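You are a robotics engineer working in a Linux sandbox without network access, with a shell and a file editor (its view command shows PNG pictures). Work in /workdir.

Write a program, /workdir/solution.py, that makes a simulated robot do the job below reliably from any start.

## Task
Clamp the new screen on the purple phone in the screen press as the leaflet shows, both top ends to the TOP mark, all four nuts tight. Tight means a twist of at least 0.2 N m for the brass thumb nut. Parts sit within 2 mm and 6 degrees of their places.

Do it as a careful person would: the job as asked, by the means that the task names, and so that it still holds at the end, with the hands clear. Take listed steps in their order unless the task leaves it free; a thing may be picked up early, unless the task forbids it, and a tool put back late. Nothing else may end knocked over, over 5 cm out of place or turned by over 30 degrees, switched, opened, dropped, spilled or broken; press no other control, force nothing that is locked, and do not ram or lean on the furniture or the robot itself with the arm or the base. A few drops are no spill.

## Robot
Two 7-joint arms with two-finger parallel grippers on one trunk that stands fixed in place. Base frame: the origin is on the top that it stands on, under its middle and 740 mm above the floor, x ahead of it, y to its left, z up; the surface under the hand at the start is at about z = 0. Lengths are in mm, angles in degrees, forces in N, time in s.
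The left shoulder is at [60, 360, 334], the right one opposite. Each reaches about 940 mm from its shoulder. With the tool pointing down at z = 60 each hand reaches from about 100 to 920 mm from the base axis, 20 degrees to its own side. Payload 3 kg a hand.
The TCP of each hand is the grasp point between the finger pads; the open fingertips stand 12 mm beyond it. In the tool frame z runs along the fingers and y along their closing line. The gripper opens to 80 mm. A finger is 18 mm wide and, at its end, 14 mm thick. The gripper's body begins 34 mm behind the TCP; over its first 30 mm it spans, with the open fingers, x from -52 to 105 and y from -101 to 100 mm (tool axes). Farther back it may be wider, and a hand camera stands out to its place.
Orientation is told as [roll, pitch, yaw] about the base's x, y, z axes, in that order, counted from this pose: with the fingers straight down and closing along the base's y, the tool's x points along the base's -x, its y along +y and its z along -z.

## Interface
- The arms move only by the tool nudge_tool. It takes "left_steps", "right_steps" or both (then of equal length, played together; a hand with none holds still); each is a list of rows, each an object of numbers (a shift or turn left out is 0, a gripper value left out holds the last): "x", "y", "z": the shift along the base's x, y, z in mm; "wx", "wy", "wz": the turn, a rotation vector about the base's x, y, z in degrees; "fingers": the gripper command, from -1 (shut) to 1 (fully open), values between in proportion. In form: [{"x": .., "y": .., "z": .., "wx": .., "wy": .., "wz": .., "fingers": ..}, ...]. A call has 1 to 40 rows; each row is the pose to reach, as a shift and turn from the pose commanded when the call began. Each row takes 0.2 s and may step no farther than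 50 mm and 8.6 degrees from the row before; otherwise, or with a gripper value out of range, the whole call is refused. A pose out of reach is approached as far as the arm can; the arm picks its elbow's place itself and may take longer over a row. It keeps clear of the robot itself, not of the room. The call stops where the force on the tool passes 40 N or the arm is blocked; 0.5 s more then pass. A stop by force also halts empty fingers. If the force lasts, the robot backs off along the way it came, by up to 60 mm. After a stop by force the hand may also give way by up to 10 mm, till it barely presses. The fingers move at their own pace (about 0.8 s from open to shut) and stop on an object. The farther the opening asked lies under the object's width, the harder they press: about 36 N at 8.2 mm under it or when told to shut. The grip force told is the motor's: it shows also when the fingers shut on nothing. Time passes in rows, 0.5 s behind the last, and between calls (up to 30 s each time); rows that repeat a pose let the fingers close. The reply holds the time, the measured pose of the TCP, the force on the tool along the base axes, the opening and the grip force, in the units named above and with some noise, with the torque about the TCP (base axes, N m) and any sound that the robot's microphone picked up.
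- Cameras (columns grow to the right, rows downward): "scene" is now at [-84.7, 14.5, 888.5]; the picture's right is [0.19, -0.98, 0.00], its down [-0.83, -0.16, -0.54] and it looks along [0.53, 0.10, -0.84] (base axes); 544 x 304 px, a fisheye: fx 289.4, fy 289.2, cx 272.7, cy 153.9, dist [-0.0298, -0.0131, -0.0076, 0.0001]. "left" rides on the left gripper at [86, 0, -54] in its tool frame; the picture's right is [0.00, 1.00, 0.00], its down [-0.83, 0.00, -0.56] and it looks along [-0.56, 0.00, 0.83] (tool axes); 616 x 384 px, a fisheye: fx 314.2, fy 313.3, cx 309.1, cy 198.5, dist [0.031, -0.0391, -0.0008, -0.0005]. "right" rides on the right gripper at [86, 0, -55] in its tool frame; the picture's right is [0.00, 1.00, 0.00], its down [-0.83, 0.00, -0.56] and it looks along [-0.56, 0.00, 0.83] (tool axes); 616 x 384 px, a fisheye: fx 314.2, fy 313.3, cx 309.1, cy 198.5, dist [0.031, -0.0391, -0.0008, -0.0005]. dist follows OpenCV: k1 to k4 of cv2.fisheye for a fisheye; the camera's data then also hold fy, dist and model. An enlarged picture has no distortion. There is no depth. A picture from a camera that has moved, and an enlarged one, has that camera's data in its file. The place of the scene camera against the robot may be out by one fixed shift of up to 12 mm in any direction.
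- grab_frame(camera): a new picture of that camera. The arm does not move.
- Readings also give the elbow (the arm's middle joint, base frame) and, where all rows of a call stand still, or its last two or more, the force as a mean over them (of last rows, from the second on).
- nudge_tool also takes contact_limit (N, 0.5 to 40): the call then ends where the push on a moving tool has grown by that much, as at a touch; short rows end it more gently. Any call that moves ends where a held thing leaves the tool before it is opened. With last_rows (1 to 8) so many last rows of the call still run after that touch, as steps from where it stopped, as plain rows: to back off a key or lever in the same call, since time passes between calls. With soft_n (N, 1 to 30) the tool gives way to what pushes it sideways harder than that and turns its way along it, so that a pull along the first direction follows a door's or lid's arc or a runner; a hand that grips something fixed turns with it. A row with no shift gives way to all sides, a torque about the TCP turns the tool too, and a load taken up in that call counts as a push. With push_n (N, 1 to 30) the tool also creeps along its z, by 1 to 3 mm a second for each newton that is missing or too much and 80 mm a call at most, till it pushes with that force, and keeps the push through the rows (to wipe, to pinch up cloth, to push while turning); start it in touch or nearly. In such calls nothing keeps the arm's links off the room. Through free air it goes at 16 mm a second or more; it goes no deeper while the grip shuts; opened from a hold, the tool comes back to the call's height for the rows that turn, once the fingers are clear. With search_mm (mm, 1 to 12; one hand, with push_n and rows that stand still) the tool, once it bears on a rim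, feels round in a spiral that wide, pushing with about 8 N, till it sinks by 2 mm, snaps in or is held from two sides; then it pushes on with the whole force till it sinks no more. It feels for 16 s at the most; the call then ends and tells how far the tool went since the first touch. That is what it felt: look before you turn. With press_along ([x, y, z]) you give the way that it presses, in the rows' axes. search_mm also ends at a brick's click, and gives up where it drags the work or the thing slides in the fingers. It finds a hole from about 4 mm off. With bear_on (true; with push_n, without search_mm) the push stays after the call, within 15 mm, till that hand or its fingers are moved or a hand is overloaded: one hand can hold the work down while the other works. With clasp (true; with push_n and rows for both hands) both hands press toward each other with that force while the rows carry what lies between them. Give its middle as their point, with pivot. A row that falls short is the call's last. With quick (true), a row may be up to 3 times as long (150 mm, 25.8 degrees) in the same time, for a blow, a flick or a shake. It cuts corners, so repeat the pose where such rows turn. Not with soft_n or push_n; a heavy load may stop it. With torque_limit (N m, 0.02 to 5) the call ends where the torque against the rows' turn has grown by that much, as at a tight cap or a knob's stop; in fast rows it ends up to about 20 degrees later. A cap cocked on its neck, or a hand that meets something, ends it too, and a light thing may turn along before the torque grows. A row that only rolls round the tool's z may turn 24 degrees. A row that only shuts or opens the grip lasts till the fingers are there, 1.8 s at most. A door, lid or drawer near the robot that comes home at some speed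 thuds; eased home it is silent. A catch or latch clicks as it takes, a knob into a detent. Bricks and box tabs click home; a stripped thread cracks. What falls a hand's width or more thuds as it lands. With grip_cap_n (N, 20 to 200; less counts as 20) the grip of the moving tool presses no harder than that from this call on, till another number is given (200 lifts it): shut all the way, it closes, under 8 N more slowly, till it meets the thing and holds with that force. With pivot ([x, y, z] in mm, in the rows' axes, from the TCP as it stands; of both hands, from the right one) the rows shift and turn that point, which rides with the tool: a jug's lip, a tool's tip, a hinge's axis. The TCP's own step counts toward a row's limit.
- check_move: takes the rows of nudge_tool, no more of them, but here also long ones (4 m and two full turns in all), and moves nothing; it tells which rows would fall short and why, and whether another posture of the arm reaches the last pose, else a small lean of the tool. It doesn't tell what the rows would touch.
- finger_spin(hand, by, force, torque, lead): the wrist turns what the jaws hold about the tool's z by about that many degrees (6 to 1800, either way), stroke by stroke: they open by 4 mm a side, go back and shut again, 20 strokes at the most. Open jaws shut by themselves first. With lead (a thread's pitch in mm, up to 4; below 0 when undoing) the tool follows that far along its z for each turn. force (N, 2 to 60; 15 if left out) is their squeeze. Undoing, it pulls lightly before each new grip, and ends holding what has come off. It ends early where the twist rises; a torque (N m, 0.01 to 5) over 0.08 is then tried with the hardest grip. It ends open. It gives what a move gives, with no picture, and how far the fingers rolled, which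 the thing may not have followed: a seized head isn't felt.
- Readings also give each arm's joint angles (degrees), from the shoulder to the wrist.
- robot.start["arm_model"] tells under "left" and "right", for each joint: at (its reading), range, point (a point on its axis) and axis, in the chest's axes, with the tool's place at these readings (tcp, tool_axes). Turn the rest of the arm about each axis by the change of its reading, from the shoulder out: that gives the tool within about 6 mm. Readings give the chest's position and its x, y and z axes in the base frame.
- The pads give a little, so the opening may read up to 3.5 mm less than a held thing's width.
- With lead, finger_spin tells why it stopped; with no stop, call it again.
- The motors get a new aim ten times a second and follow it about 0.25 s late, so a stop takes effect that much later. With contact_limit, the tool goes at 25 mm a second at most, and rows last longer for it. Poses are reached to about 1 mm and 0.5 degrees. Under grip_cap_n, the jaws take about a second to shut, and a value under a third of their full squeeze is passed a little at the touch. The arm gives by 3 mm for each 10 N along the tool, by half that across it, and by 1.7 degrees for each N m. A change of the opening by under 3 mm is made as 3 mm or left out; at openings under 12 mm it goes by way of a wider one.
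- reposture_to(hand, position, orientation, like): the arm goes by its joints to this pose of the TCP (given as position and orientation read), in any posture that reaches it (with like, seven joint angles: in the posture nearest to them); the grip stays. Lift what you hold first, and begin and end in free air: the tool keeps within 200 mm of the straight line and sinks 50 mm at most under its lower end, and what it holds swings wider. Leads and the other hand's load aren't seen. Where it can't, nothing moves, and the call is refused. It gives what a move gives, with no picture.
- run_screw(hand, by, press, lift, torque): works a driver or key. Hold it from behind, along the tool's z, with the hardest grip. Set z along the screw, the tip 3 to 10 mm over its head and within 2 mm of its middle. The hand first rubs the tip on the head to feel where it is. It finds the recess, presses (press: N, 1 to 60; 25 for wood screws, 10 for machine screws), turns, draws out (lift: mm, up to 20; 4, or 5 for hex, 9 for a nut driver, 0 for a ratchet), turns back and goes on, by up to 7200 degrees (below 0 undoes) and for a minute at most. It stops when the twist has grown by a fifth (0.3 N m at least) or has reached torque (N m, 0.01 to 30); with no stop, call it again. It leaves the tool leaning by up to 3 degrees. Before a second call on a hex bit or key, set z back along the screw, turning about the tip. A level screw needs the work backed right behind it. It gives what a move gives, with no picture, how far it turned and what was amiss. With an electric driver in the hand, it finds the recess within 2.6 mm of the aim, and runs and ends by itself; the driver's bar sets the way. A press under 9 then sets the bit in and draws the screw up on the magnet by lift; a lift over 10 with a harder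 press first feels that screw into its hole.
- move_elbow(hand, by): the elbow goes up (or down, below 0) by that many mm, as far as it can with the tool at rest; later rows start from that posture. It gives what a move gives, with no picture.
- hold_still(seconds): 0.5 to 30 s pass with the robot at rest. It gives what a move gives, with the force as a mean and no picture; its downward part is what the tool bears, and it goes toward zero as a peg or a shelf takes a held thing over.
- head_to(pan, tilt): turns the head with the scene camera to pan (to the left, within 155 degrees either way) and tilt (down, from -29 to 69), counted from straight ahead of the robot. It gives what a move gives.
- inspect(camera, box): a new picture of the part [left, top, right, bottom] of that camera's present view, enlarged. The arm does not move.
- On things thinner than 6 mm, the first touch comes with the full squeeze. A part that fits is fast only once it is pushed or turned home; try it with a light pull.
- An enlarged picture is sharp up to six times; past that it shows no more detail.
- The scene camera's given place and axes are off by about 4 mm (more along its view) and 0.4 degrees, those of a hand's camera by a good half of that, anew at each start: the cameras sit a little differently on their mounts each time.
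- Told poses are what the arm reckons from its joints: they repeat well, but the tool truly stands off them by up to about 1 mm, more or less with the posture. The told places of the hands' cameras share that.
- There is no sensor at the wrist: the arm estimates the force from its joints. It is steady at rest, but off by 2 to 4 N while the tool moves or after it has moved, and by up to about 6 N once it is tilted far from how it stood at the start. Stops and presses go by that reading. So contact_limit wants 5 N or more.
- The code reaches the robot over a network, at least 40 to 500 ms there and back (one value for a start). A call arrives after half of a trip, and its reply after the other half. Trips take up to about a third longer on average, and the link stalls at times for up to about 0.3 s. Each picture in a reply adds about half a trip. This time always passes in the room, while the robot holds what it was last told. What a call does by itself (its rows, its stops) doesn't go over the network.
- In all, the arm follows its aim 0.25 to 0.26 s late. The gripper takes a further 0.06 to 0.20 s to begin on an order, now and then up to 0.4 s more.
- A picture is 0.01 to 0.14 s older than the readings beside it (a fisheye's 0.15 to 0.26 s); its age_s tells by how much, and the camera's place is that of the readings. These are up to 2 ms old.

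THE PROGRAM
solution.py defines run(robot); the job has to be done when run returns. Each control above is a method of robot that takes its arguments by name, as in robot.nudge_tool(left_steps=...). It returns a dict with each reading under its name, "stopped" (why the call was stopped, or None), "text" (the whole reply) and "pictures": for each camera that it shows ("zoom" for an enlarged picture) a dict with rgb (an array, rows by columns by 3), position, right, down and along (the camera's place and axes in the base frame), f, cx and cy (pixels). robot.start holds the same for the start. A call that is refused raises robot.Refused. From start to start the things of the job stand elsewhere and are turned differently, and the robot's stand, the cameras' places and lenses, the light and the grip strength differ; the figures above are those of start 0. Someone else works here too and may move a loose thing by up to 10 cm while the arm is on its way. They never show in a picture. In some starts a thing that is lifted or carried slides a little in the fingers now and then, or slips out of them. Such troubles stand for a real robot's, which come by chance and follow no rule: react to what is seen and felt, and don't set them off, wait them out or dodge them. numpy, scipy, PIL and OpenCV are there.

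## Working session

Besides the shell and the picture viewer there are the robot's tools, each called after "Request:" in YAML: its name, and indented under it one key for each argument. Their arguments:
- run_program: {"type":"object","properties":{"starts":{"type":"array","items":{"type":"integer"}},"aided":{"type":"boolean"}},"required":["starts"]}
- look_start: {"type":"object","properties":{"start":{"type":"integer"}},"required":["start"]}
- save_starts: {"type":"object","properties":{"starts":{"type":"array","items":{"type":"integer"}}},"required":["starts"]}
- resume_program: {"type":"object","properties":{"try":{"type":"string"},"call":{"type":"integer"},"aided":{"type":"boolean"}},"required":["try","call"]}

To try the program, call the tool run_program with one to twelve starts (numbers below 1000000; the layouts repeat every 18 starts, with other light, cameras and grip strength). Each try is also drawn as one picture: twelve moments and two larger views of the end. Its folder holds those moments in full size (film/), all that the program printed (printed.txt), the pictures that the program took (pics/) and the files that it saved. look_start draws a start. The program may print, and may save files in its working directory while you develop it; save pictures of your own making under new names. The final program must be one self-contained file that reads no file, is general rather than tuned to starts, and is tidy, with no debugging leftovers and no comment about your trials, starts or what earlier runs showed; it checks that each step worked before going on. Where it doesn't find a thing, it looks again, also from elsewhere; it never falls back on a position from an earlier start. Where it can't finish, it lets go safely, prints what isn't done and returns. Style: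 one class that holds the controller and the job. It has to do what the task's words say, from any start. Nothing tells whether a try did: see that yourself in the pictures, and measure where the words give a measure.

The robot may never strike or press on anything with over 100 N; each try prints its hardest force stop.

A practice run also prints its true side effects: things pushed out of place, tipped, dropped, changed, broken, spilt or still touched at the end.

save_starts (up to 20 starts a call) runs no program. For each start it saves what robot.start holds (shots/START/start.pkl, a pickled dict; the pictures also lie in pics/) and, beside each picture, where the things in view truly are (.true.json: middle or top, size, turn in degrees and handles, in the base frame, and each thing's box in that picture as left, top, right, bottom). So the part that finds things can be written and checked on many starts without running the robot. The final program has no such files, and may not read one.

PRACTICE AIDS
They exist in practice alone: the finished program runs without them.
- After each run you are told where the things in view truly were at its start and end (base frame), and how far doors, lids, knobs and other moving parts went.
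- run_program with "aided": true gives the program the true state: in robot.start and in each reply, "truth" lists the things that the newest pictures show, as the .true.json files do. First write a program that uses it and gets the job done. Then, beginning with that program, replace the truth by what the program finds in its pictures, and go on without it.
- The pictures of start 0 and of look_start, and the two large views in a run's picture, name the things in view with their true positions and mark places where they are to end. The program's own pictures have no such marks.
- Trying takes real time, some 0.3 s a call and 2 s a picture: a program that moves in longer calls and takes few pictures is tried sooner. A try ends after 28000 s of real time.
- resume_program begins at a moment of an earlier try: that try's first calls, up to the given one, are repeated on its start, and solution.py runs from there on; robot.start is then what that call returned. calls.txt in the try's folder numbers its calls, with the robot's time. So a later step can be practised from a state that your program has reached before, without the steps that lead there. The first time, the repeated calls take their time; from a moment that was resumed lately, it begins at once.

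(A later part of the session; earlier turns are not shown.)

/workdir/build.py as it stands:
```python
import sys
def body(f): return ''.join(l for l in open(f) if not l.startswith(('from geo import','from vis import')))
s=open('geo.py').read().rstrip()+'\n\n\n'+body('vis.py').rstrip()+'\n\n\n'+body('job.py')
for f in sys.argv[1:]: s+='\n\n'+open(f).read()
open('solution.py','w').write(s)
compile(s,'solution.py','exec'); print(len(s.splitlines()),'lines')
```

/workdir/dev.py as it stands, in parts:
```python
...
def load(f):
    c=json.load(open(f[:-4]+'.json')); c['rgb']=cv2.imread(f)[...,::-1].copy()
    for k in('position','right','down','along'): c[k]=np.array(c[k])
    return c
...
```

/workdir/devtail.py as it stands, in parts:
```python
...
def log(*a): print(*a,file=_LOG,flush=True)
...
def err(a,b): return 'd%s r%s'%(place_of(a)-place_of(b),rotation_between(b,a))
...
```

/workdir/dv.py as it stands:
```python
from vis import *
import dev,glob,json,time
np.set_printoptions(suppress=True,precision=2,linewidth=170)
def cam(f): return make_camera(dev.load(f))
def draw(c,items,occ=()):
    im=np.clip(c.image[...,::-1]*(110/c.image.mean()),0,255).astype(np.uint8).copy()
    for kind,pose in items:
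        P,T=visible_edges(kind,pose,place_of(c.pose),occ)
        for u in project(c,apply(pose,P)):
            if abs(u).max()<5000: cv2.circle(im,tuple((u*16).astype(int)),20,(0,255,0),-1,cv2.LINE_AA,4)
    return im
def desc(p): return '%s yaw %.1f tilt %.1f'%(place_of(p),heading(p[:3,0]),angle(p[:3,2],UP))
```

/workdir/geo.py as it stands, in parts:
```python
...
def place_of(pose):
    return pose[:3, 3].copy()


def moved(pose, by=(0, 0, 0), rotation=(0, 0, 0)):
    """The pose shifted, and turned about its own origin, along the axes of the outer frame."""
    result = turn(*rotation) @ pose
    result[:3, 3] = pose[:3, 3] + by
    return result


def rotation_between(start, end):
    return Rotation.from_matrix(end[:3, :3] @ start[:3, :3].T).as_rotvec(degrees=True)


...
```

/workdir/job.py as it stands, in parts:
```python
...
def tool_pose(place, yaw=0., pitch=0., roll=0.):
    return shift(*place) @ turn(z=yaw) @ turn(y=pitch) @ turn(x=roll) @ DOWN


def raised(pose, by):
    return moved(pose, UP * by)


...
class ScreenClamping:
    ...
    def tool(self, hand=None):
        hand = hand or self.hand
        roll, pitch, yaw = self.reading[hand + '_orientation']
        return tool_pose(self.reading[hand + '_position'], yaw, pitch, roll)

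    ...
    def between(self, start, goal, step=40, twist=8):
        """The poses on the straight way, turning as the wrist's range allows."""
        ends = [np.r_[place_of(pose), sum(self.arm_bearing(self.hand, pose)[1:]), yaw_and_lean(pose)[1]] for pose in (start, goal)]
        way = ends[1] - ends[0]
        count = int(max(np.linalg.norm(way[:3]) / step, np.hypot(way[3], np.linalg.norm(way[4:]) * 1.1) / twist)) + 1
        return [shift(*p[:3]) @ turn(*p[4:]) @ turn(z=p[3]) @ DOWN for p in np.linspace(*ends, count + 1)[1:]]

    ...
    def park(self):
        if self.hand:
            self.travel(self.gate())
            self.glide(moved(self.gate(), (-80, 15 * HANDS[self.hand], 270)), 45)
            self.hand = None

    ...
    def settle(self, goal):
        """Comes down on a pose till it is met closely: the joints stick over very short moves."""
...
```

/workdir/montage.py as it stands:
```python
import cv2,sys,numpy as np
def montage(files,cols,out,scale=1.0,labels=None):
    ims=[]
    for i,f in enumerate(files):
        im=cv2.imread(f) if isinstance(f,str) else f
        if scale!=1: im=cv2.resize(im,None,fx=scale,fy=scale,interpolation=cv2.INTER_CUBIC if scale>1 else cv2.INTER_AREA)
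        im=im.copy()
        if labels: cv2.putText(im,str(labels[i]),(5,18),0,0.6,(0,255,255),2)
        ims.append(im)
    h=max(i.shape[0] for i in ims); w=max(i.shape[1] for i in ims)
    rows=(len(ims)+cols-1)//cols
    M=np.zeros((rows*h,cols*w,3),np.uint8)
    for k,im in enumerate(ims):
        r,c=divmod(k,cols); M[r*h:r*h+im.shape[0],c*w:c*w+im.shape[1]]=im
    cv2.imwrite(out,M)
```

View /workdir/start0/pics/000_scene.png

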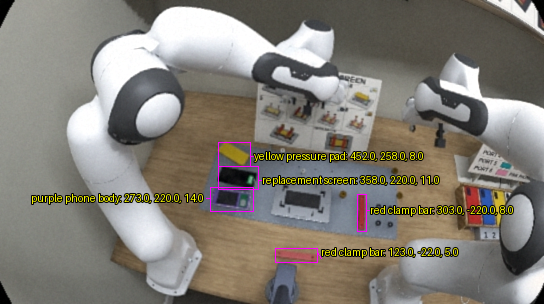

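```bash
cd /workdir && python -c "
from montage import montage
d='runs/010_start10/pics/'
montage([d+'029_zoom.png',d+'044_zoom.png',d+'051_zoom.png',d+'066_zoom.png'],2,'v/a.png',0.8)
import cv2; print(cv2.imread(d+'044_zoom.png').shape)"; sed -n 1,200p runs/010_start10/log.txt | cut -c1-200 | grep -n -A32 "===== phone" | tail -50; cat runs/010_start10/printed.txt | head -30
```

```text
(616, 616, 3)
49:===== phone [0. 0.] call 21
50-PLAN 0.0s phone [272.21 222.19  14.  ] right cost 0.69 pick [272.21 222.19  23.8 ] yaw 92.2 lean [0. 0.] put [313.92 -15.34  28.3 ] yaw 90.1 lean [0. 0.]
51-   #22 t37 nudge_tool r  p[318.4, -4.7, 136.7] o[0.1, 0.1, -176.2] F[-1.4, 1.2, 1.6] w80.0 g0 el[141, -296, 644] q7=-122 q4=149
52-   #24 t40 nudge_tool r  p[271.4, 221.5, 134.2] o[-0.2, 0.1, 90.3] F[-0.3, 0.6, -0.8] w80.0 g0 el[199, -180, 568] q7=-6 q4=111
53-   #25 inspect {'camera': 'right', 'box': [163, 10, 454, 301]}
54-STOCK 0.5s 
55-     phone [273.93 218.55  14.  ] yaw -87.9 tilt 0.0 1.89 TRUE [273.0, 220.0, 14.0] yaw -88.0 tilt 0 
56-     screen [358.57 219.52  11.  ] yaw -91.8 tilt 0.0 1.80 TRUE [358.0, 220.0, 11.0] yaw -92.0 tilt 0
57-PLAN 0.0s phone [273.93 218.55  14.  ] right cost 0.78 pick [273.93 218.55  23.8 ] yaw 92.1 lean [0. 0.] put [313.92 -15.34  28.3 ] yaw 90.1 lean [0. 0.]
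58-   #26 t42 nudge_tool r  p[271.5, 221.4, 134.2] o[-0.2, 0.1, 90.3] F[-0.2, 0.5, -1.0] w71.0 g0 el[199, -180, 568] q7=-6 q4=111
59-   #28 t43 nudge_tool r  p[274.2, 218.8, 57.3] o[0.0, -0.1, 92.1] F[-0.7, 0.2, 1.6] w71.0 g0 el[219, -153, 531] q7=-5 q4=110
60-   #29 t44 nudge_tool r  p[274.1, 218.9, 49.2] o[0.0, -0.1, 92.1] F[-0.1, -0.1, 0.3] w71.0 g0 el[220, -150, 526] q7=-4 q4=110
61-   #30 t47 nudge_tool r {'contact_limit': 8} p[273.3, 217.6, 28.8] o[0.0, -0.1, 92.1] F[-0.3, 1.6, 2.2] w71.0 g0 el[224, -143, 515] q7=-4 q4=109
62-FELT d[-0.63 -0.95  0.  ] r[0.1  0.   0.01]
63-   #31 t48 nudge_tool r {'contact_limit': 8} p[274.4, 219.0, 24.0] o[0.0, 0.4, 92.1] F[-0.9, -0.1, 0.8] w71.0 g0 el[224, -140, 511] q7=-4 q4=108
64-FELT d[0.47 0.45 0.2 ] r[-0.4  -0.01  0.01]
65-   #32 t50 nudge_tool r {'grip_cap_n': 200} p[274.2, 219.1, 24.0] o[-0.1, 0.4, 92.1] F[-0.9, -0.5, 1.4] w63.5 g23 el[224, -140, 511] q7=-4 q4=108
66-   #33 t52 nudge_tool r  p[274.6, 219.1, 59.4] o[0.0, 0.4, 92.1] F[-0.8, 1.1, 0.1] w63.5 g24 el[218, -153, 531] q7=-5 q4=110
67-   #35 t54 nudge_tool r  p[313.6, -15.4, 83.0] o[-0.2, 0.4, 89.8] F[-2.3, 0.1, 0.9] w63.5 g23 el[176, -271, 626] q7=-22 q4=150
68-   #36 t56 nudge_tool r  p[314.4, -14.6, 53.0] o[-0.2, 0.4, 90.3] F[-0.7, 0.9, 0.2] w63.5 g23 el[202, -255, 609] q7=-17 q4=148
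69-   #37 inspect {'camera': 'right', 'box': [117, 0, 501, 384]}
70-  fit sight_in_hand phone 0.76 d[ 0.12 -0.53 -1.45] r[-0.12 -0.12 -0.01]
71-INHAND phone d[-1.46 -0.56 -1.55] r[-0.12  0.05 -0.07] now [ -1.93  -0.25 -11.55] yaw 179.9 tilt 0.3
72-  fit sight_press press 0.74 d[-0.12  0.26  0.99] r[0.13 0.01 0.04]
73-PRESS d[-0.12  0.26  0.99] r[0.13 0.01 0.04]
74-   #38 t58 nudge_tool r  p[313.6, -12.9, 45.6] o[0.3, -0.1, 90.3] F[0.1, -0.4, 0.9] w63.5 g23 el[208, -252, 604] q7=-16 q4=148
75-   #39 t60 nudge_tool r  p[313.5, -13.2, 45.4] o[-0.2, 0.4, 89.8] F[-0.6, 0.3, 0.0] w63.5 g23 el[206, -250, 605] q7=-15 q4=148
76-   #40 t61 nudge_tool r  p[313.4, -13.2, 46.1] o[-0.2, 0.4, 90.3] F[1.0, 0.8, 0.8] w63.5 g23 el[206, -251, 605] q7=-15 q4=148
77-SETTLED d[-0.15 -0.09  0.47] r[-0.18 -0.23  0.12]
78-   #41 t63 nudge_tool r {'contact_limit': 8} p[314.1, -13.9, 40.7] o[-0.2, 0.2, 90.2] F[-0.8, -0.4, 0.5] w63.5 g23 el[210, -248, 602] q7=-14 q4=148 STOP stopped in row 6 (right hand): the force on the
79-      TEXT ["stopped in row 6 (right hand): the force on the tool changed by as much as was asked; the commanded pose now lies on the row's line, as far along as the tool got"]
80-FELT d[ 0.55 -0.79  8.67] r[ 0.02 -0.23  0.02]
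81-   #42 t64 nudge_tool r  p[313.1, -12.6, 54.1] o[0.3, 0.7, 90.2] F[0.6, -0.6, -0.4] w63.5 g23 el[201, -256, 609] q7=-17 q4=148
3]: j.install(kind,seat)
                                ~~~~~~~~~^^^^^^^^^^^
  File "solution.py", line 1105, in g
    r=f(self,*a,**k)
  File "solution.py", line 1074, in install
    self.seat_part(seat)
    ~~~~~~~~~~~~~~^^^^^^
  File "solution.py", line 1042, in seat_part
    raise RuntimeError('the %s does not go down to its seat' % kind)
RuntimeError: the screen does not go down to its seat

calls {'calls': 97, 'pics': 16} cpu 16 real 204
```

View /workdir/v/a.png

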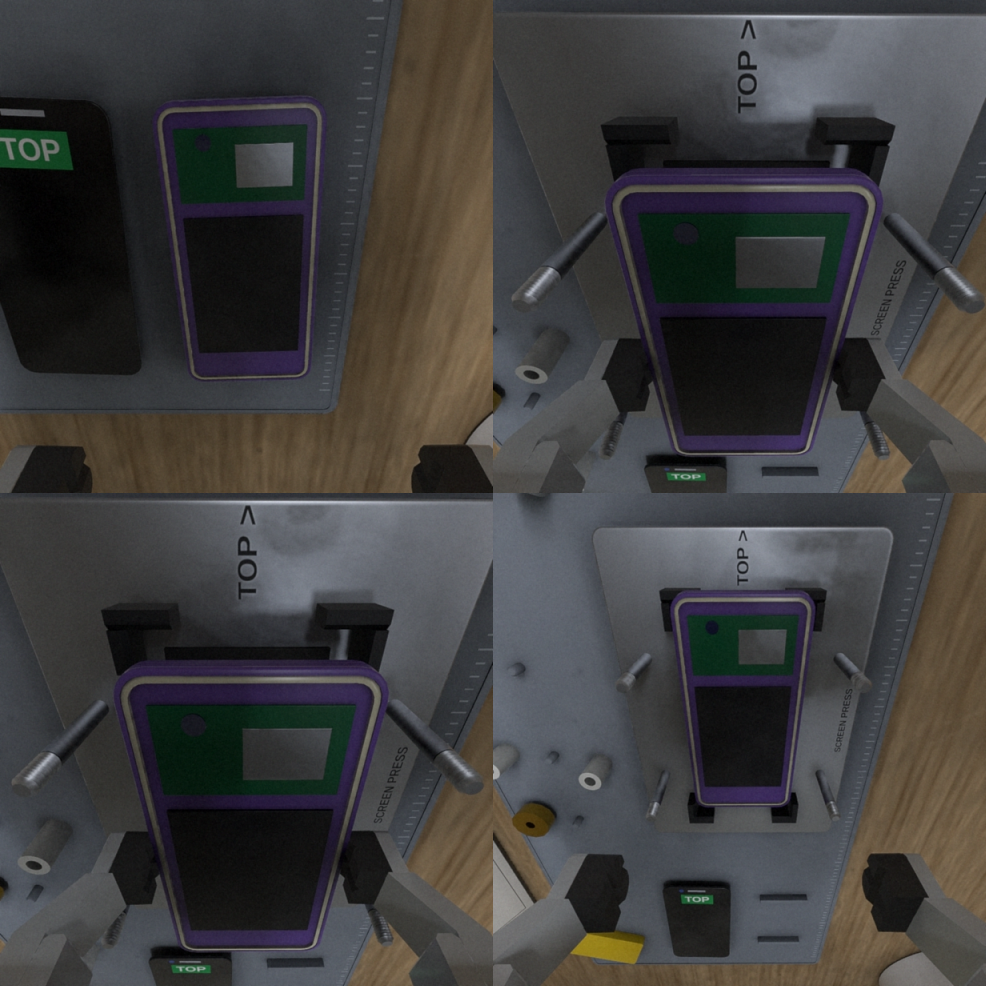

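```bash
cd /workdir && python -c "
from montage import montage
import cv2,numpy as np
d='runs/010_start10/pics/'
def cr(f,b,s):
    im=cv2.imread(d+f)[b[1]:b[3],b[0]:b[2]].astype(float)
    im=np.clip((im/255)**0.5*330,0,255).astype(np.uint8)
    return cv2.resize(im,None,fx=s,fy=s,interpolation=cv2.INTER_CUBIC)
montage([cr('051_zoom.png',(110,120,270,240),3.5),cr('051_zoom.png',(360,120,520,240),3.5),cr('017_zoom.png',(0,0,616,616),0.9),cr('020_zoom.png',(0,0,616,616),0.9)],2,'v/a.png')
"
```

```text
(no output)
```

View /workdir/v/a.png

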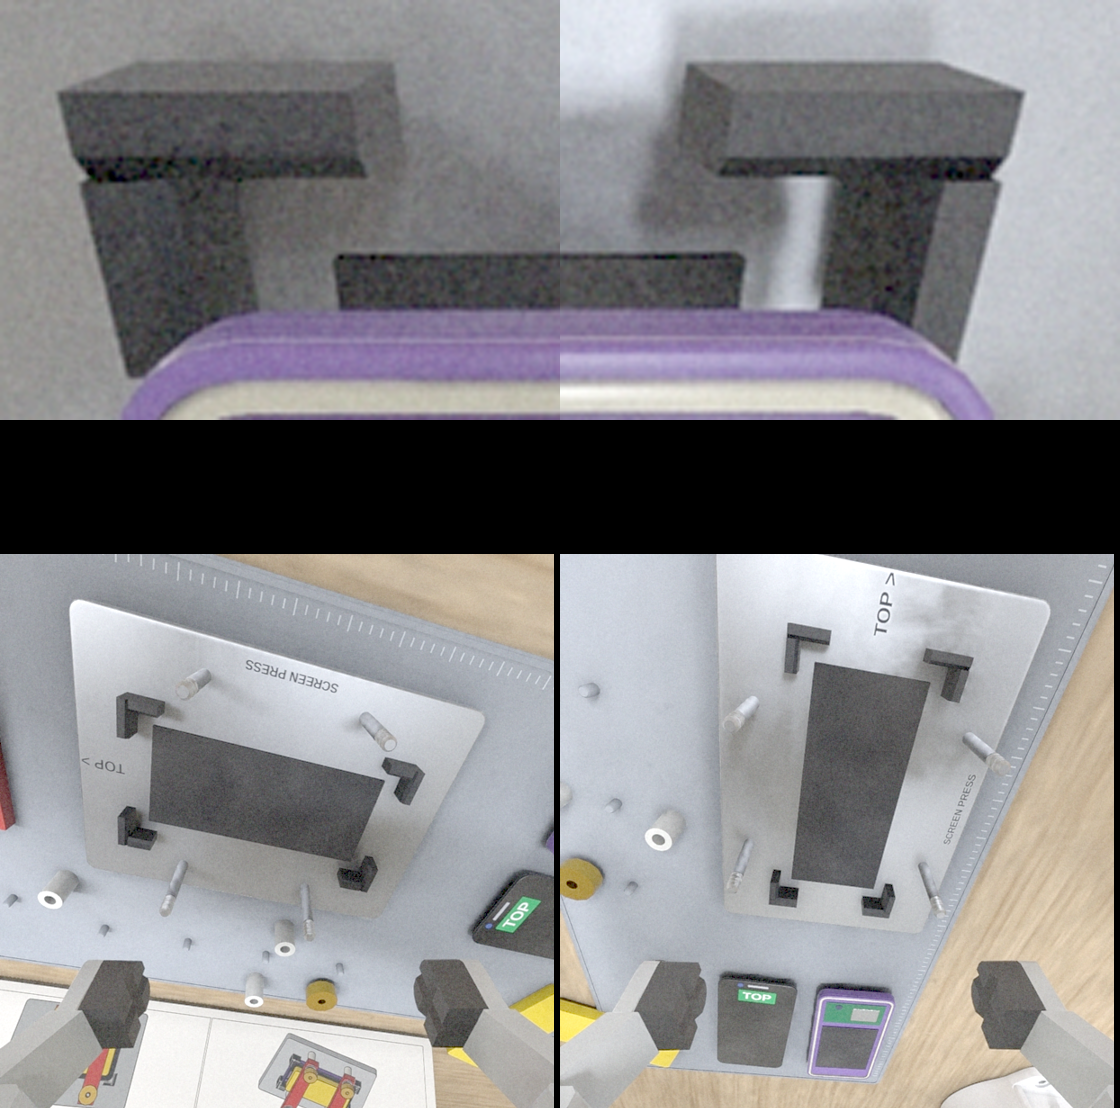

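```bash
cd /workdir && grep -h -o "[^.;']*joints allow[^']*" -r runs/*/printed.txt runs/*/calls.txt | sort | uniq -c | sort -rn | head -5; head -c 1500 runs/010_start10/calls.txt; echo; grep -n "" runs/010_start10/calls.txt | sed -n 28,48p | cut -c1-150
cat > exp.py <<'E'
def job(j):
    j.hand='left'; j.park(); j.hand='right'
    start=make_start=j.tool()
    aim=[j.tool()]
    def go(poses,tag,**o):
        s=aim[0]
        steps=[np.r_[place_of(p)-place_of(s),rotation_between(s,p)] for p in poses]
        r=j.robot.nudge_tool(right_steps=[dict(zip(('x','y','z','wx','wy','wz'),map(float,st))) for st in steps],**o)
        j.reading.update(r); aim[0]=poses[-1]
        log('%-10s'%tag,'t%.1f'%r['time'],err(j.tool(),aim[0]),'F',r['right_ft_force'],'q',r['right_joint angles'],r['stopped'] or '')
        return r
    G=tool_pose((313,-15,150),90)
    for name,side in (('A',(0,150,0)),('B',(60,-150,0))):
        S=moved(G,side)
        w=j.between(aim[0],S); r=go(w+[S],'to side'); log(r['text'])
        w=j.between(S,G); go(w+[G,G],name+' arrive')
        for k in range(1,7): go([raised(G,-3*k)]*2,'down3')
        P=raised(G,-18)
        go([raised(P,-1.5*k) for k in range(1,8)],'cl',contact_limit=10); P=aim[0]
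        go([raised(P,-1.5*k) for k in range(1,8)],'cl',contact_limit=10); P=aim[0]
        # dither
        rows=[]
        for k,a in enumerate((1.,.8,.6,.45,.33,.22,.12)):
            s=(-1)**k*a
            rows+=[moved(P,(1.5*s,1.0*s,1.2*s),(.8*s,.8*s,.8*s))]*1
        go(rows+[P,P],'dither')
        # closed loop descent
        goal=P
        for k in range(1,7):
            goal=raised(goal,-3)
            prev=raised(goal,3); miss=place_of(prev)-place_of(j.tool()); tw=rotation_between(j.tool(),prev)
            a=moved(aim[0],miss*(1,1,0)+(0,0,-3),tw*(0,0,1)); go([a,a],'loop'); log('      goal err',err(j.tool(),goal))
        for k in range(5): go([moved(aim[0],(.3,0,0))]*2,'x+.3')
        for k in range(5): go([moved(aim[0],(0,.3,0))]*2,'y+.3')
        for k in range(4): go([moved(aim[0],(0,0,0),(0,0,.2))]*2,'rz+.2')
E
python build.py devtail.py exp.py
```

```text
      1 right joints allow a turn about the tool
      1 left joints allow a turn about the tool
      1 0], "right joints allow a turn about the tool
1 0.1 s check_move
2 1.4 s nudge_tool
3 3.8 s nudge_tool
4 3.9 s check_move
5 6.8 s nudge_tool
6 9.2 s nudge_tool
7 10.4 s head_to
8 10.5 s grab_frame
9 10.6 s inspect
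10 10.7 s inspect
11 10.8 s inspect
12 14.5 s nudge_tool
13 14.6 s check_move
14 17.8 s nudge_tool
15 17.8 s inspect
16 18.0 s check_move
17 21.2 s nudge_tool
18 21.2 s inspect
19 21.4 s check_move
20 24.6 s nudge_tool
21 24.6 s inspect
22 36.7 s nudge_tool
23 36.8 s check_move
24 40.1 s nudge_tool
25 40.2 s inspect
26 41.7 s nudge_tool
27 41.7 s check_move
28 43.1 s nudge_tool
29 44.3 s nudge_tool
30 46.6 s nudge_tool
31 48.0 s nudge_tool
32 49.7 s nudge_tool
33 51.6 s nudge_tool
34 51.7 s check_move
35 54.5 s nudge_tool
36 56.3 s nudge_tool
37 56.3 s inspect
38 58.1 s nudge_tool
39 59.6 s nudge_tool
40 61.2 s nudge_tool
41 63.0 s nudge_tool
42 64.4 s nudge_tool
43 64.5 s inspect
44 66.2 s nudge_tool
45 67.8 s nudge_tool
46 69.3 s nudge_tool
47 70.9 s nudge_tool
48 72.5 s nudge_tool
49 75.1 s nudge_tool
50 76.1 s nudge_tool
51 78.7 s nudge_tool
52 79.6 s nudge_tool
53 79.7 s check_move
54 80.9 s nudge_tool
55 80.9 s inspect
56 81.8 s nudge_tool
57 81.9 s check_move
58 84.0 s nudge_tool
59 84.1 s inspect
60 85.6 s nudge_tool
61 85.7 s check_move
62 87.1 s nudge_tool
63 88.2 s nudge_tool
64 90.8 s nudge_tool
65 92.2 s nudge_tool
66 93.6 s nudge_tool
67 95.4 s nudge_tool
68 95.5 s check_move
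69 98.3 s nudge_tool
70 100.0 s nudge_tool
71 100.1 s inspect
72 101.8 s nudge_tool
73 103.4 s nudge_tool
74 104.9 s nudge_
28:28 43.1 s nudge_tool
29:29 44.3 s nudge_tool
30:30 46.6 s nudge_tool
31:31 48.0 s nudge_tool
32:32 49.7 s nudge_tool
33:33 51.6 s nudge_tool
34:34 51.7 s check_move
35:35 54.5 s nudge_tool
36:36 56.3 s nudge_tool
37:37 56.3 s inspect
38:38 58.1 s nudge_tool
39:39 59.6 s nudge_tool
40:40 61.2 s nudge_tool
41:41 63.0 s nudge_tool
42:42 64.4 s nudge_tool
43:43 64.5 s inspect
44:44 66.2 s nudge_tool
45:45 67.8 s nudge_tool
46:46 69.3 s nudge_tool
47:47 70.9 s nudge_tool
48:48 72.5 s nudge_tool
1205 lines
```

Request:
run_program:
  starts: [10]
  aided: true

```text
start 10: the program ran to its end; ended at 78 s after 65 calls; force stops 0; side effects: none; picture: runs/011_start10/film.png
truly, at the start (base frame, mm): purple phone body middle [273.0, 220.0, 14.0], turned -88.0 degrees; replacement screen middle [358.0, 220.0, 11.0], turned -92.0 degrees; yellow pressure pad middle [485.0, 257.0, 8.0], turned 158.0 degrees; red clamp bar middle [303.0, -165.0, 8.0], turned -90.0 degrees; red clamp bar middle [303.0, -220.0, 8.0], turned -88.0 degrees; white stop sleeve middle [474.0, 13.0, 14.0], turned 114.0 degrees; thick washer middle [268.0, -280.0, 12.0], turned -90.0 degrees; white stop sleeve middle [434.0, 156.0, 14.0], turned -15.0 degrees; thick washer middle [268.0, -325.0, 12.0], turned -90.0 degrees; white stop sleeve middle [403.0, -128.0, 14.0], turned -113.0 degrees; thick washer middle [328.0, -280.0, 12.0], turned -90.0 degrees; white stop sleeve middle [412.0, 22.0, 14.0], turned -80.0 degrees; thick washer middle [328.0, -325.0, 12.0], turned -90.0 degrees; brass thumb nut middle [472.0, 68.0, 11.0], turned -31.0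 degrees; brass thumb nut middle [443.0, -215.0, 11.0], turned 134.0 degrees; brass thumb nut middle [213.0, -314.0, 9.0], turned -137.0 degrees
truly, at the end (base frame, mm): purple phone body middle [273.0, 220.0, 14.0], turned -88.0 degrees; replacement screen middle [358.0, 220.0, 11.0], turned -92.0 degrees; yellow pressure pad middle [485.0, 257.0, 8.0], turned 158.0 degrees; red clamp bar middle [303.0, -165.0, 8.0], turned -90.0 degrees; red clamp bar middle [303.0, -220.0, 8.0], turned -88.0 degrees; white stop sleeve middle [474.0, 13.0, 14.0], turned 114.0 degrees; white stop sleeve middle [434.0, 156.0, 14.0], turned -15.0 degrees; white stop sleeve middle [403.0, -128.0, 14.0], turned -113.0 degrees; thick washer middle [328.0, -280.0, 12.0], turned -90.0 degrees; white stop sleeve middle [412.0, 22.0, 14.0], turned -80.0 degrees; thick washer middle [328.0, -325.0, 12.0], turned -90.0 degrees; brass thumb nut middle [472.0, 68.0, 11.0], turned -31.0 degrees; brass thumb nut middle [443.0, -215.0, 11.0], turned 134.0 degrees; brass thumb nut middle [213.0, -314.0, 9.0], turned -137.0 degrees; brass thumb nut middle [496.0, -259.0, 11.0], turned -141.0 degrees; screen press base middle [313.0, -15.0, 31.0], turned -90.0 degrees
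calls {'calls': 3, 'pics': 0} cpu 1 real 75
```

```bash
cd /workdir && tail -n +5 runs/011_start10/log.txt | cut -c1-190
```

```text
left_position: [380.0, 375.0, 539.8]
left_orientation: [0.0, 0.0, 0.0]
left_ft_force: [-0.1, -0.6, 0.6]
left_torque: [0.02, -0.02, -0.08]
left_grip_width: 80.0
left_grasp_force: 0.0
left_joint angles: [10.6, -41.0, -8.2, 124.9, -5.4, 95.9, 3.9]
left_elbow: [-80.8, 398.1, 626.1]
right_position: [312.6, 135.1, 149.6]
right_orientation: [0.1, 0.0, 89.8]
right_ft_force: [-0.3, 1.2, 0.9]
right_torque: [-0.16, -0.35, 0.04]
right_grip_width: 80.0
right_grasp_force: 0.1
right_joint angles: [31.3, 19.7, 31.5, 125.7, -16.2, 38.5, -15.7]
right_elbow: [184.9, -233.4, 608.0]
right joints allow a turn about the tool's z of: [140.0, -220.0]
chest position: [-0.1, -0.1, 334.1]
chest axes: [[1.0, 0.0001, 0.0], [-0.0001, 1.0, 0.0], [0.0, 0.0, 1.0]]
head pan, tilt: [0.8, 49.5]
A arrive   t10.9 d[-0.4  0.  -0.1] r[ 0.1 -0.  -0.2] F [0.1, 0.1, -0.1] q [19.9, -0.8, 34.0, 151.2, 0.9, 29.4, -36.7] 
down3      t11.9 d[-0.4  0.   0.4] r[ 0.   0.  -0.2] F [-1.9, -0.8, 1.3] q [19.8, -0.2, 34.0, 151.2, 0.3, 28.9, -36.3] 
down3      t12.9 d[-0.2  0.   0.2] r[ 0.   0.  -0.2] F [-2.2, -0.5, 1.9] q [19.8, 0.3, 33.9, 151.3, -0.3, 28.4, -35.8] 
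down3      t13.8 d[-0.2 -0.1 -0.3] r[ 0.   0.  -0.2] F [-1.9, -0.9, 2.0] q [19.8, 1.0, 33.8, 151.3, -1.2, 27.8, -35.2] 
down3      t14.8 d[-0.3 -0.1  0.2] r[ 0.   0.  -0.2] F [-0.5, 0.9, -0.5] q [19.8, 1.5, 33.7, 151.3, -1.8, 27.4, -34.8] 
down3      t15.8 d[-0.2  0.1  0.3] r[ 0.   0.  -0.2] F [1.7, 0.2, 1.1] q [19.7, 2.1, 33.6, 151.3, -2.6, 26.9, -34.2] 
down3      t16.7 d[-0.3  0.2 -0.2] r[ 0.   0.  -0.2] F [0.5, 1.2, 0.9] q [19.8, 2.9, 33.4, 151.3, -3.5, 26.3, -33.5] 
cl         t18.7 d[-0.2  0.1 -0.2] r[ 0.   0.  -0.2] F [0.0, 1.8, 0.3] q [20.0, 5.0, 32.7, 151.2, -6.3, 24.7, -31.6] 
cl         t20.7 d[-0.3  0.2  0.3] r[ 0.   0.  -0.2] F [-0.4, 2.5, 0.8] q [20.4, 7.0, 31.7, 151.1, -9.3, 23.2, -29.4] 
dither     t23.0 d[-0.2  0.2  0.3] r[-0.  -0.1 -0.2] F [0.2, -0.9, 2.8] q [20.5, 7.0, 31.6, 151.1, -9.4, 23.1, -29.2] 
loop       t24.0 d[-0.2  0.3 -0.1] r[ 0.  -0.1  0.1] F [-0.4, 1.1, 0.9] q [20.6, 7.6, 31.2, 151.1, -10.5, 22.7, -29.0] 
      goal err d[ 0.   0.1 -0.1] r[ 0.  -0.1  0.3]
loop       t25.0 d[-0.4 -0.1  0. ] r[-0.  -0.1 -0.1] F [0.6, 1.7, -0.1] q [20.9, 8.2, 30.8, 151.1, -11.3, 22.2, -27.9] 
      goal err d[-0.2 -0.4  0. ] r[-0.  -0.1 -0.2]
loop       t25.9 d[-0.4 -0.2  0.5] r[-0.  -0.1 -0.3] F [-0.2, 0.5, 0.6] q [21.1, 8.7, 30.4, 151.0, -12.0, 21.8, -27.4] 
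      goal err d[ 0.  -0.1  0.5] r[-0.  -0.1 -0.2]
loop       t26.9 d[-0.5 -0.3  0.7] r[ 0.  -0.1  0. ] F [1.1, 1.2, 1.9] q [21.3, 9.3, 30.0, 150.9, -13.0, 21.4, -27.2] 
      goal err d[-0.1 -0.1  0.7] r[ 0.  -0.1  0.3]
loop       t27.9 d[-0.7  0.3 -0.3] r[ 0.   0.  -0.2] F [0.6, 0.5, 1.9] q [21.8, 10.2, 29.3, 150.6, -14.1, 21.0, -25.8] 
      goal err d[-0.2  0.6 -0.3] r[ 0.   0.  -0.2]
loop       t28.8 d[-0.1 -0.1  0.2] r[0.  0.  0.1] F [-0.4, -1.1, 0.6] q [21.8, 10.6, 29.0, 150.6, -14.8, 20.7, -26.0] 
      goal err d[ 0.6 -0.4  0.2] r[ 0.  -0.   0.3]
x+.3       t29.8 d[-0.4 -0.1  0.3] r[ 0.  -0.1  0.1] F [-0.5, -0.9, 0.6] q [21.8, 10.6, 29.0, 150.6, -14.8, 20.7, -26.0] 
x+.3       t30.8 d[-0.7 -0.1  0.3] r[0.  0.  0.1] F [-0.4, -0.8, 0.6] q [21.8, 10.6, 29.0, 150.6, -14.8, 20.7, -26.0] 
x+.3       t31.7 d[-0.5 -0.1  0.2] r[0.  0.  0.1] F [-1.8, 1.1, 0.5] q [21.8, 10.7, 29.0, 150.6, -14.8, 20.7, -26.0] 
x+.3       t32.7 d[-0.8 -0.   0.3] r[ 0.  -0.1  0.1] F [-1.6, 1.2, 0.4] q [21.8, 10.7, 29.0, 150.6, -14.9, 20.7, -26.0] 
x+.3       t33.7 d[ 0.2 -0.   0.2] r[0.  0.  0.1] F [-1.6, 1.0, -0.1] q [21.7, 10.8, 28.9, 150.4, -14.9, 20.7, -26.1] 
y+.3       t34.6 d[ 0.2 -0.3  0.2] r[0.  0.  0.1] F [-1.7, 0.6, -0.1] q [21.8, 10.8, 28.9, 150.5, -14.9, 20.7, -26.1] 
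y+.3       t35.6 d[0.1 0.2 0.1] r[ 0.  -0.1  0.1] F [-1.1, 1.1, 1.4] q [21.9, 10.9, 28.9, 150.3, -15.0, 20.8, -25.9] 
y+.3       t36.6 d[ 0.1 -0.2  0.1] r[0.  0.  0.1] F [-1.3, 1.2, 1.5] q [21.9, 10.9, 28.9, 150.3, -15.0, 20.8, -25.9] 
y+.3       t37.5 d[ 0.1 -0.5  0.1] r[0.  0.  0.1] F [-1.2, 1.1, 1.3] q [21.9, 10.9, 28.9, 150.3, -15.0, 20.8, -25.9] 
y+.3       t38.5 d[ 0.1 -0.8  0.1] r[ 0.  -0.1  0.1] F [-1.1, 1.1, 1.6] q [21.9, 10.9, 28.9, 150.3, -15.0, 20.8, -25.9] 
rz+.2      t39.5 d[ 0.1 -0.8  0.1] r[ 0.   0.  -0.1] F [-1.1, 1.3, 1.6] q [21.9, 10.9, 28.9, 150.3, -15.0, 20.8, -25.9] 
rz+.2      t40.4 d[ 0.1 -0.8  0.1] r[ 0.   0.  -0.3] F [-1.1, 1.2, 1.5] q [21.9, 10.9, 28.9, 150.3, -15.0, 20.8, -25.9] 
rz+.2      t41.4 d[-0.   0.4  0.1] r[ 0.  0. -0.] F [-0.4, -1.0, 1.7] q [21.9, 11.0, 28.9, 150.1, -15.1, 20.9, -26.2] 
rz+.2      t42.4 d[-0.   0.4  0. ] r[ 0.   0.  -0.2] F [-0.3, -0.9, 1.3] q [21.9, 11.0, 28.9, 150.1, -15.1, 20.9, -26.2] 
to side    t44.1 d[-0.2 -0.3  0.4] r[0.  0.  0.2] F [-0.5, 0.7, 0.9] q [9.9, -10.3, 23.9, 161.8, 8.9, 27.9, -64.5] 
time: 44.1
left_position: [380.0, 374.7, 539.7]
left_orientation: [0.0, 0.0, 0.0]
left_ft_force: [-1.2, 0.0, 0.9]
left_torque: [-0.06, -0.26, -0.09]
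left_grip_width: 80.0
left_grasp_force: 0.0
left_joint angles: [10.6, -41.0, -8.2, 124.9, -5.4, 95.9, 3.9]
left_elbow: [-80.8, 398.1, 626.1]
right_position: [372.8, -165.3, 150.4]
right_orientation: [0.0, 0.0, 90.2]
right_ft_force: [-0.5, 0.7, 0.9]
right_torque: [-0.03, 0.09, -0.03]
right_grip_width: 80.0
right_grasp_force: 0.0
right_joint angles: [9.9, -10.3, 23.9, 161.8, 8.9, 27.9, -64.5]
right_elbow: [72.0, -324.1, 657.9]
right joints allow a turn about the tool's z of: [220.0, -150.0]
chest position: [-0.1, -0.1, 334.1]
chest axes: [[1.0, -0.0001, 0.0], [0.0001, 1.0, 0.0], [0.0, 0.0, 1.0]]
head pan, tilt: [0.8, 49.5]
B arrive   t46.1 d[-0.5  0.   0.5] r[0.  0.  0.2] F [-0.1, 0.8, 1.2] q [17.3, -0.9, 36.7, 151.2, 1.0, 29.5, -37.0] 
down3      t47.0 d[-0.6  0.  -0.2] r[0.  0.  0.2] F [-1.0, 0.7, 1.9] q [17.2, -0.2, 36.6, 151.2, 0.1, 28.9, -36.5] 
down3      t48.0 d[-0.4 -0.2  0.4] r[0.  0.  0.2] F [-1.2, 0.6, 1.7] q [17.2, 0.3, 36.5, 151.2, -0.5, 28.5, -36.0] 
down3      t49.0 d[-0.3  0.   0.1] r[0.  0.  0.2] F [-0.5, -1.2, 2.5] q [17.2, 1.0, 36.4, 151.3, -1.3, 28.0, -35.4] 
down3      t49.9 d[-0.4  0.2 -0.2] r[0.  0.  0.2] F [-0.6, -0.7, 0.7] q [17.2, 1.7, 36.3, 151.3, -2.3, 27.4, -34.7] 
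down3      t50.9 d[-0.3  0.1  0.4] r[ 0.  -0.1  0.2] F [-0.4, 1.1, 1.2] q [17.2, 2.2, 36.2, 151.3, -3.0, 27.0, -34.2] 
down3      t51.9 d[-0.2  0.1  0.1] r[0.  0.  0.2] F [0.9, -0.1, 1.6] q [17.2, 2.8, 36.0, 151.3, -3.9, 26.5, -33.6] 
cl         t53.8 d[-0.3  0.4  0.1] r[0.  0.  0.2] F [0.3, -0.7, 3.0] q [17.4, 5.1, 35.1, 151.2, -7.1, 24.8, -31.3] 
cl         t55.8 d[-0.3  0.3  0.5] r[0.  0.  0.2] F [0.3, 0.6, 1.6] q [18.0, 7.2, 34.0, 151.0, -10.3, 23.3, -29.0] 
dither     t58.2 d[-0.3  0.4 -0.1] r[-0.   0.3  0.1] F [-0.8, -0.8, 1.2] q [17.9, 7.4, 34.0, 151.0, -9.8, 23.4, -29.3] 
loop       t59.2 d[-0.5 -0.1  0.2] r[-0.   0.3  0.2] F [-0.1, 1.4, 0.4] q [18.0, 7.8, 33.7, 151.0, -10.5, 23.0, -28.9] 
      goal err d[-0.2 -0.5  0.2] r[-0.   0.3  0.1]
loop       t60.2 d[-0.7  0.3  0.1] r[0.  0.3 0.3] F [-0.5, -0.1, 0.6] q [18.3, 8.5, 33.2, 150.8, -11.6, 22.6, -28.1] 
      goal err d[-0.2  0.4  0.1] r[-0.   0.3  0.1]
loop       t61.1 d[-0.7 -0.5  0.3] r[ 0. -0. -0.] F [0.6, 0.6, 1.1] q [18.8, 9.0, 32.5, 150.9, -13.1, 22.0, -26.6] 
      goal err d[ 0.  -0.8  0.3] r[ 0.   0.  -0.3]
loop       t62.1 d[-0.8  0.   0.4] r[-0.  -0.  -0.3] F [0.2, 0.7, 0.0] q [19.2, 9.7, 32.0, 150.7, -14.1, 21.6, -25.8] 
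      goal err d[-0.1  0.5  0.4] r[ 0.   0.  -0.3]
loop       t63.1 d[-0.1 -0.5  0.1] r[ 0.  -0.  -0.1] F [-0.8, 0.9, 0.8] q [19.3, 10.3, 31.5, 150.7, -15.1, 21.2, -25.7] 
      goal err d[ 0.7 -0.5  0.1] r[0.  0.  0.2]
loop       t64.0 d[-0.7  0.1 -0.2] r[ 0.  -0.   0.1] F [0.4, -0.8, 1.6] q [19.9, 11.0, 30.9, 150.5, -16.2, 20.8, -24.7] 
      goal err d[-0.6  0.6 -0.2] r[0.  0.  0.2]
x+.3       t65.0 d[-0.9  0.1 -0.1] r[ 0.  -0.   0.1] F [0.4, -0.6, 1.7] q [19.8, 11.0, 30.9, 150.5, -16.2, 20.8, -24.8] 
x+.3       t66.0 d[ 0.1 -0.1 -0.2] r[ 0.  -0.   0.1] F [-0.1, 0.4, 1.1] q [19.8, 11.1, 30.9, 150.4, -16.2, 20.8, -24.8] 
x+.3       t66.9 d[-0.3 -0.1 -0.2] r[ 0.  -0.   0.1] F [-0.1, 0.3, 0.9] q [19.8, 11.1, 30.9, 150.4, -16.2, 20.8, -24.8] 
x+.3       t67.9 d[-0.6 -0.1 -0.2] r[ 0.  -0.   0.1] F [0.0, 0.2, 1.2] q [19.8, 11.1, 30.9, 150.4, -16.2, 20.8, -24.8] 
x+.3       t68.8 d[ 0.2 -0.2 -0.6] r[ 0.  -0.   0.1] F [-1.0, 0.9, 1.0] q [19.7, 11.1, 30.8, 150.3, -16.3, 20.9, -24.9] 
y+.3       t69.8 d[ 0.1 -0.5 -0.6] r[ 0.  -0.   0.1] F [-1.0, 1.3, 1.1] q [19.8, 11.1, 30.8, 150.3, -16.3, 20.8, -24.9] 
y+.3       t70.8 d[-0.   0.3 -0.4] r[ 0.  -0.   0.1] F [-0.8, 0.0, 1.4] q [19.9, 11.2, 30.8, 150.2, -16.4, 20.9, -24.8] 
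y+.3       t71.7 d[-0.  -0.  -0.4] r[ 0.  -0.   0.1] F [-1.0, 0.1, 1.5] q [19.9, 11.2, 30.8, 150.2, -16.4, 20.9, -24.8] 
y+.3       t72.7 d[-0.  -0.3 -0.4] r[ 0.  -0.   0.1] F [-0.8, 0.2, 1.5] q [19.9, 11.2, 30.8, 150.2, -16.4, 20.9, -24.8] 
y+.3       t73.7 d[-0.  -0.6 -0.4] r[ 0.  -0.   0.1] F [-0.8, 0.3, 1.4] q [19.9, 11.2, 30.8, 150.2, -16.4, 20.9, -24.8] 
rz+.2      t74.6 d[-0.  -0.6 -0.4] r[ 0.  -0.  -0.1] F [-0.9, 0.1, 1.4] q [19.9, 11.2, 30.8, 150.2, -16.4, 20.9, -24.8] 
rz+.2      t75.6 d[-0.  -0.6 -0.4] r[ 0.  -0.  -0.3] F [-0.8, -0.1, 1.2] q [19.9, 11.2, 30.8, 150.2, -16.4, 20.9, -24.8] 
rz+.2      t76.5 d[-0.   0.3 -0.6] r[-0. -0. -0.] F [-0.6, 0.5, 2.7] q [19.9, 11.4, 30.8, 150.0, -16.5, 21.0, -25.1] 
rz+.2      t77.5 d[-0.   0.3 -0.6] r[-0.  -0.  -0.2] F [-0.7, 0.4, 2.6] q [19.9, 11.4, 30.8, 150.0, -16.5, 21.0, -25.1] 
```

```bash
cd /workdir
python - <<'E'
import json,glob
seen={}
for f in glob.glob('shots/*/pics/*.true.json')+glob.glob('runs/008*/truth.json'):
    T=json.load(open(f))
    if isinstance(T,dict): T=T.get('things',T)
    for t in T:
        if isinstance(t,dict): seen.setdefault(t['name'],t)
for k,t in seen.items(): print(t)
E
cat t10.py
```

```text
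{'name': 'purple phone body', 'centre': [223.0, 270.0, 14.0], 'size': [132.0, 64.0, 8.0], 'yaw': -88.0, 'tilt': 0, 'foot_top_z': [10.0, 18.0], 'box': [219, 167, 261, 196]}
{'name': 'replacement screen', 'centre': [308.0, 270.0, 11.0], 'size': [132.0, 64.0, 2.0], 'yaw': -92.0, 'tilt': 0, 'foot_top_z': [10.0, 12.0], 'box': [230, 147, 270, 176]}
{'name': 'yellow pressure pad', 'centre': [404.0, 318.0, 8.0], 'size': [116.0, 50.0, 10.0], 'yaw': 85.0, 'tilt': 0, 'foot_top_z': [3.0, 13.0], 'box': [232, 124, 266, 147]}
{'name': 'red clamp bar', 'centre': [253.0, -115.0, 8.0], 'size': [22.0, 128.0, 10.0], 'yaw': -90.0, 'tilt': 0, 'foot_top_z': [3.0, 13.0], 'box': [343, 197, 359, 234]}
{'name': 'white stop sleeve', 'centre': [442.0, -15.0, 14.0], 'size': [14.0, 14.0, 22.0], 'yaw': 105.0, 'tilt': 0, 'foot_top_z': [3.0, 25.0]}
{'name': 'thick washer', 'centre': [218.0, -230.0, 12.0], 'size': [20.0, 20.0, 3.0], 'yaw': -90.0, 'tilt': 0, 'foot_top_z': [10.0, 13.0]}
{'name': 'brass thumb nut', 'centre': [352.0, 165.0, 11.0], 'size': [26.0, 26.0, 15.0], 'yaw': 171.0, 'tilt': 0, 'foot_top_z': [3.0, 18.0]}
{'name': 'screen press leaflet', 'centre': [561.0, 48.0, 133.0], 'size': [420.0, 193.0, 265.0], 'yaw': -90.0, 'tilt': 0, 'foot_top_z': [0.0, 265.0], 'box': [222, 35, 357, 129]}
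{'name': 'keypad handset leaflet', 'centre': [589.0, -423.0, 843.0], 'size': [420.0, 193.0, 265.0], 'yaw': -90.0, 'tilt': 0, 'foot_top_z': [710.0, 975.0]}
from dv import *
def joint(files,P0,free):
    cams=[cam(f) for f in files]
    R=[locate(c,'press',[shift(*P0)@shift(z=z)@turn(z=-90+a) for a in(-2,0,2) for z in(-5,0,5)],8,(10,10,10,2,2,3)) for c in cams]
    print([round(r[1],2) for r in R],[round(r[0][2,3],1) for r in R],[round(c.pose[2,3]) for c in cams])
    obs=[]
    for c,(p,s) in zip(cams,R):
        P,T=visible_edges('press',p,place_of(c.pose)); obs.append((P,*match_edges(c,p,P,T,2.5)))
    for fs,ms in free:
        def res(x):
            fix=shift(*x[:3])@turn(*x[3:6]); pr=moved(shift(*P0)@turn(z=-90),x[6:9],x[9:12]); r=[]
            for c,(P,q,n,s),e in zip(cams,obs,x[15:].reshape(-1,6)):
                cc=posed(c,moved(c.pose@fix,e[:3],e[3:])); cc.focus=c.focus*(1+x[12]/100)
                r.append(((project(cc,apply(pr,P*(1+np.array([x[13],x[13],x[14]])/100)))-q)*n).sum(1)*s/0.5)
            r=np.concatenate(r); r=np.sign(r)*np.sqrt(np.log1p(r*r))
            return np.r_[r,x[:3]/3,x[3:6]/.25,x[9:11]/.2,x[12]/fs,x[13]/ms,x[14]/ms,(x[15:].reshape(-1,6)/[.2,.2,.2,.04,.04,.04]).ravel()]
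        o=least_squares(res,np.zeros(15+6*len(cams))); x=o.x
        print('cost %.1f'%o.cost,'fix',x[:6],'press',x[6:12],'f%% %.2f model%% %.2f %.2f'%tuple(x[12:15]))
F=[(1e-3,1e-3),(5,1e-3),(1e-3,5),(5,5)]
joint(['runs/010_start10/pics/%03d_zoom.png'%i for i in(17,20,24,44,51,66,85)],(313,-15,16),F)
joint(sorted(glob.glob('runs/005_start11/pics/*zoom.png'))[:9],(263,35,16),F)
```

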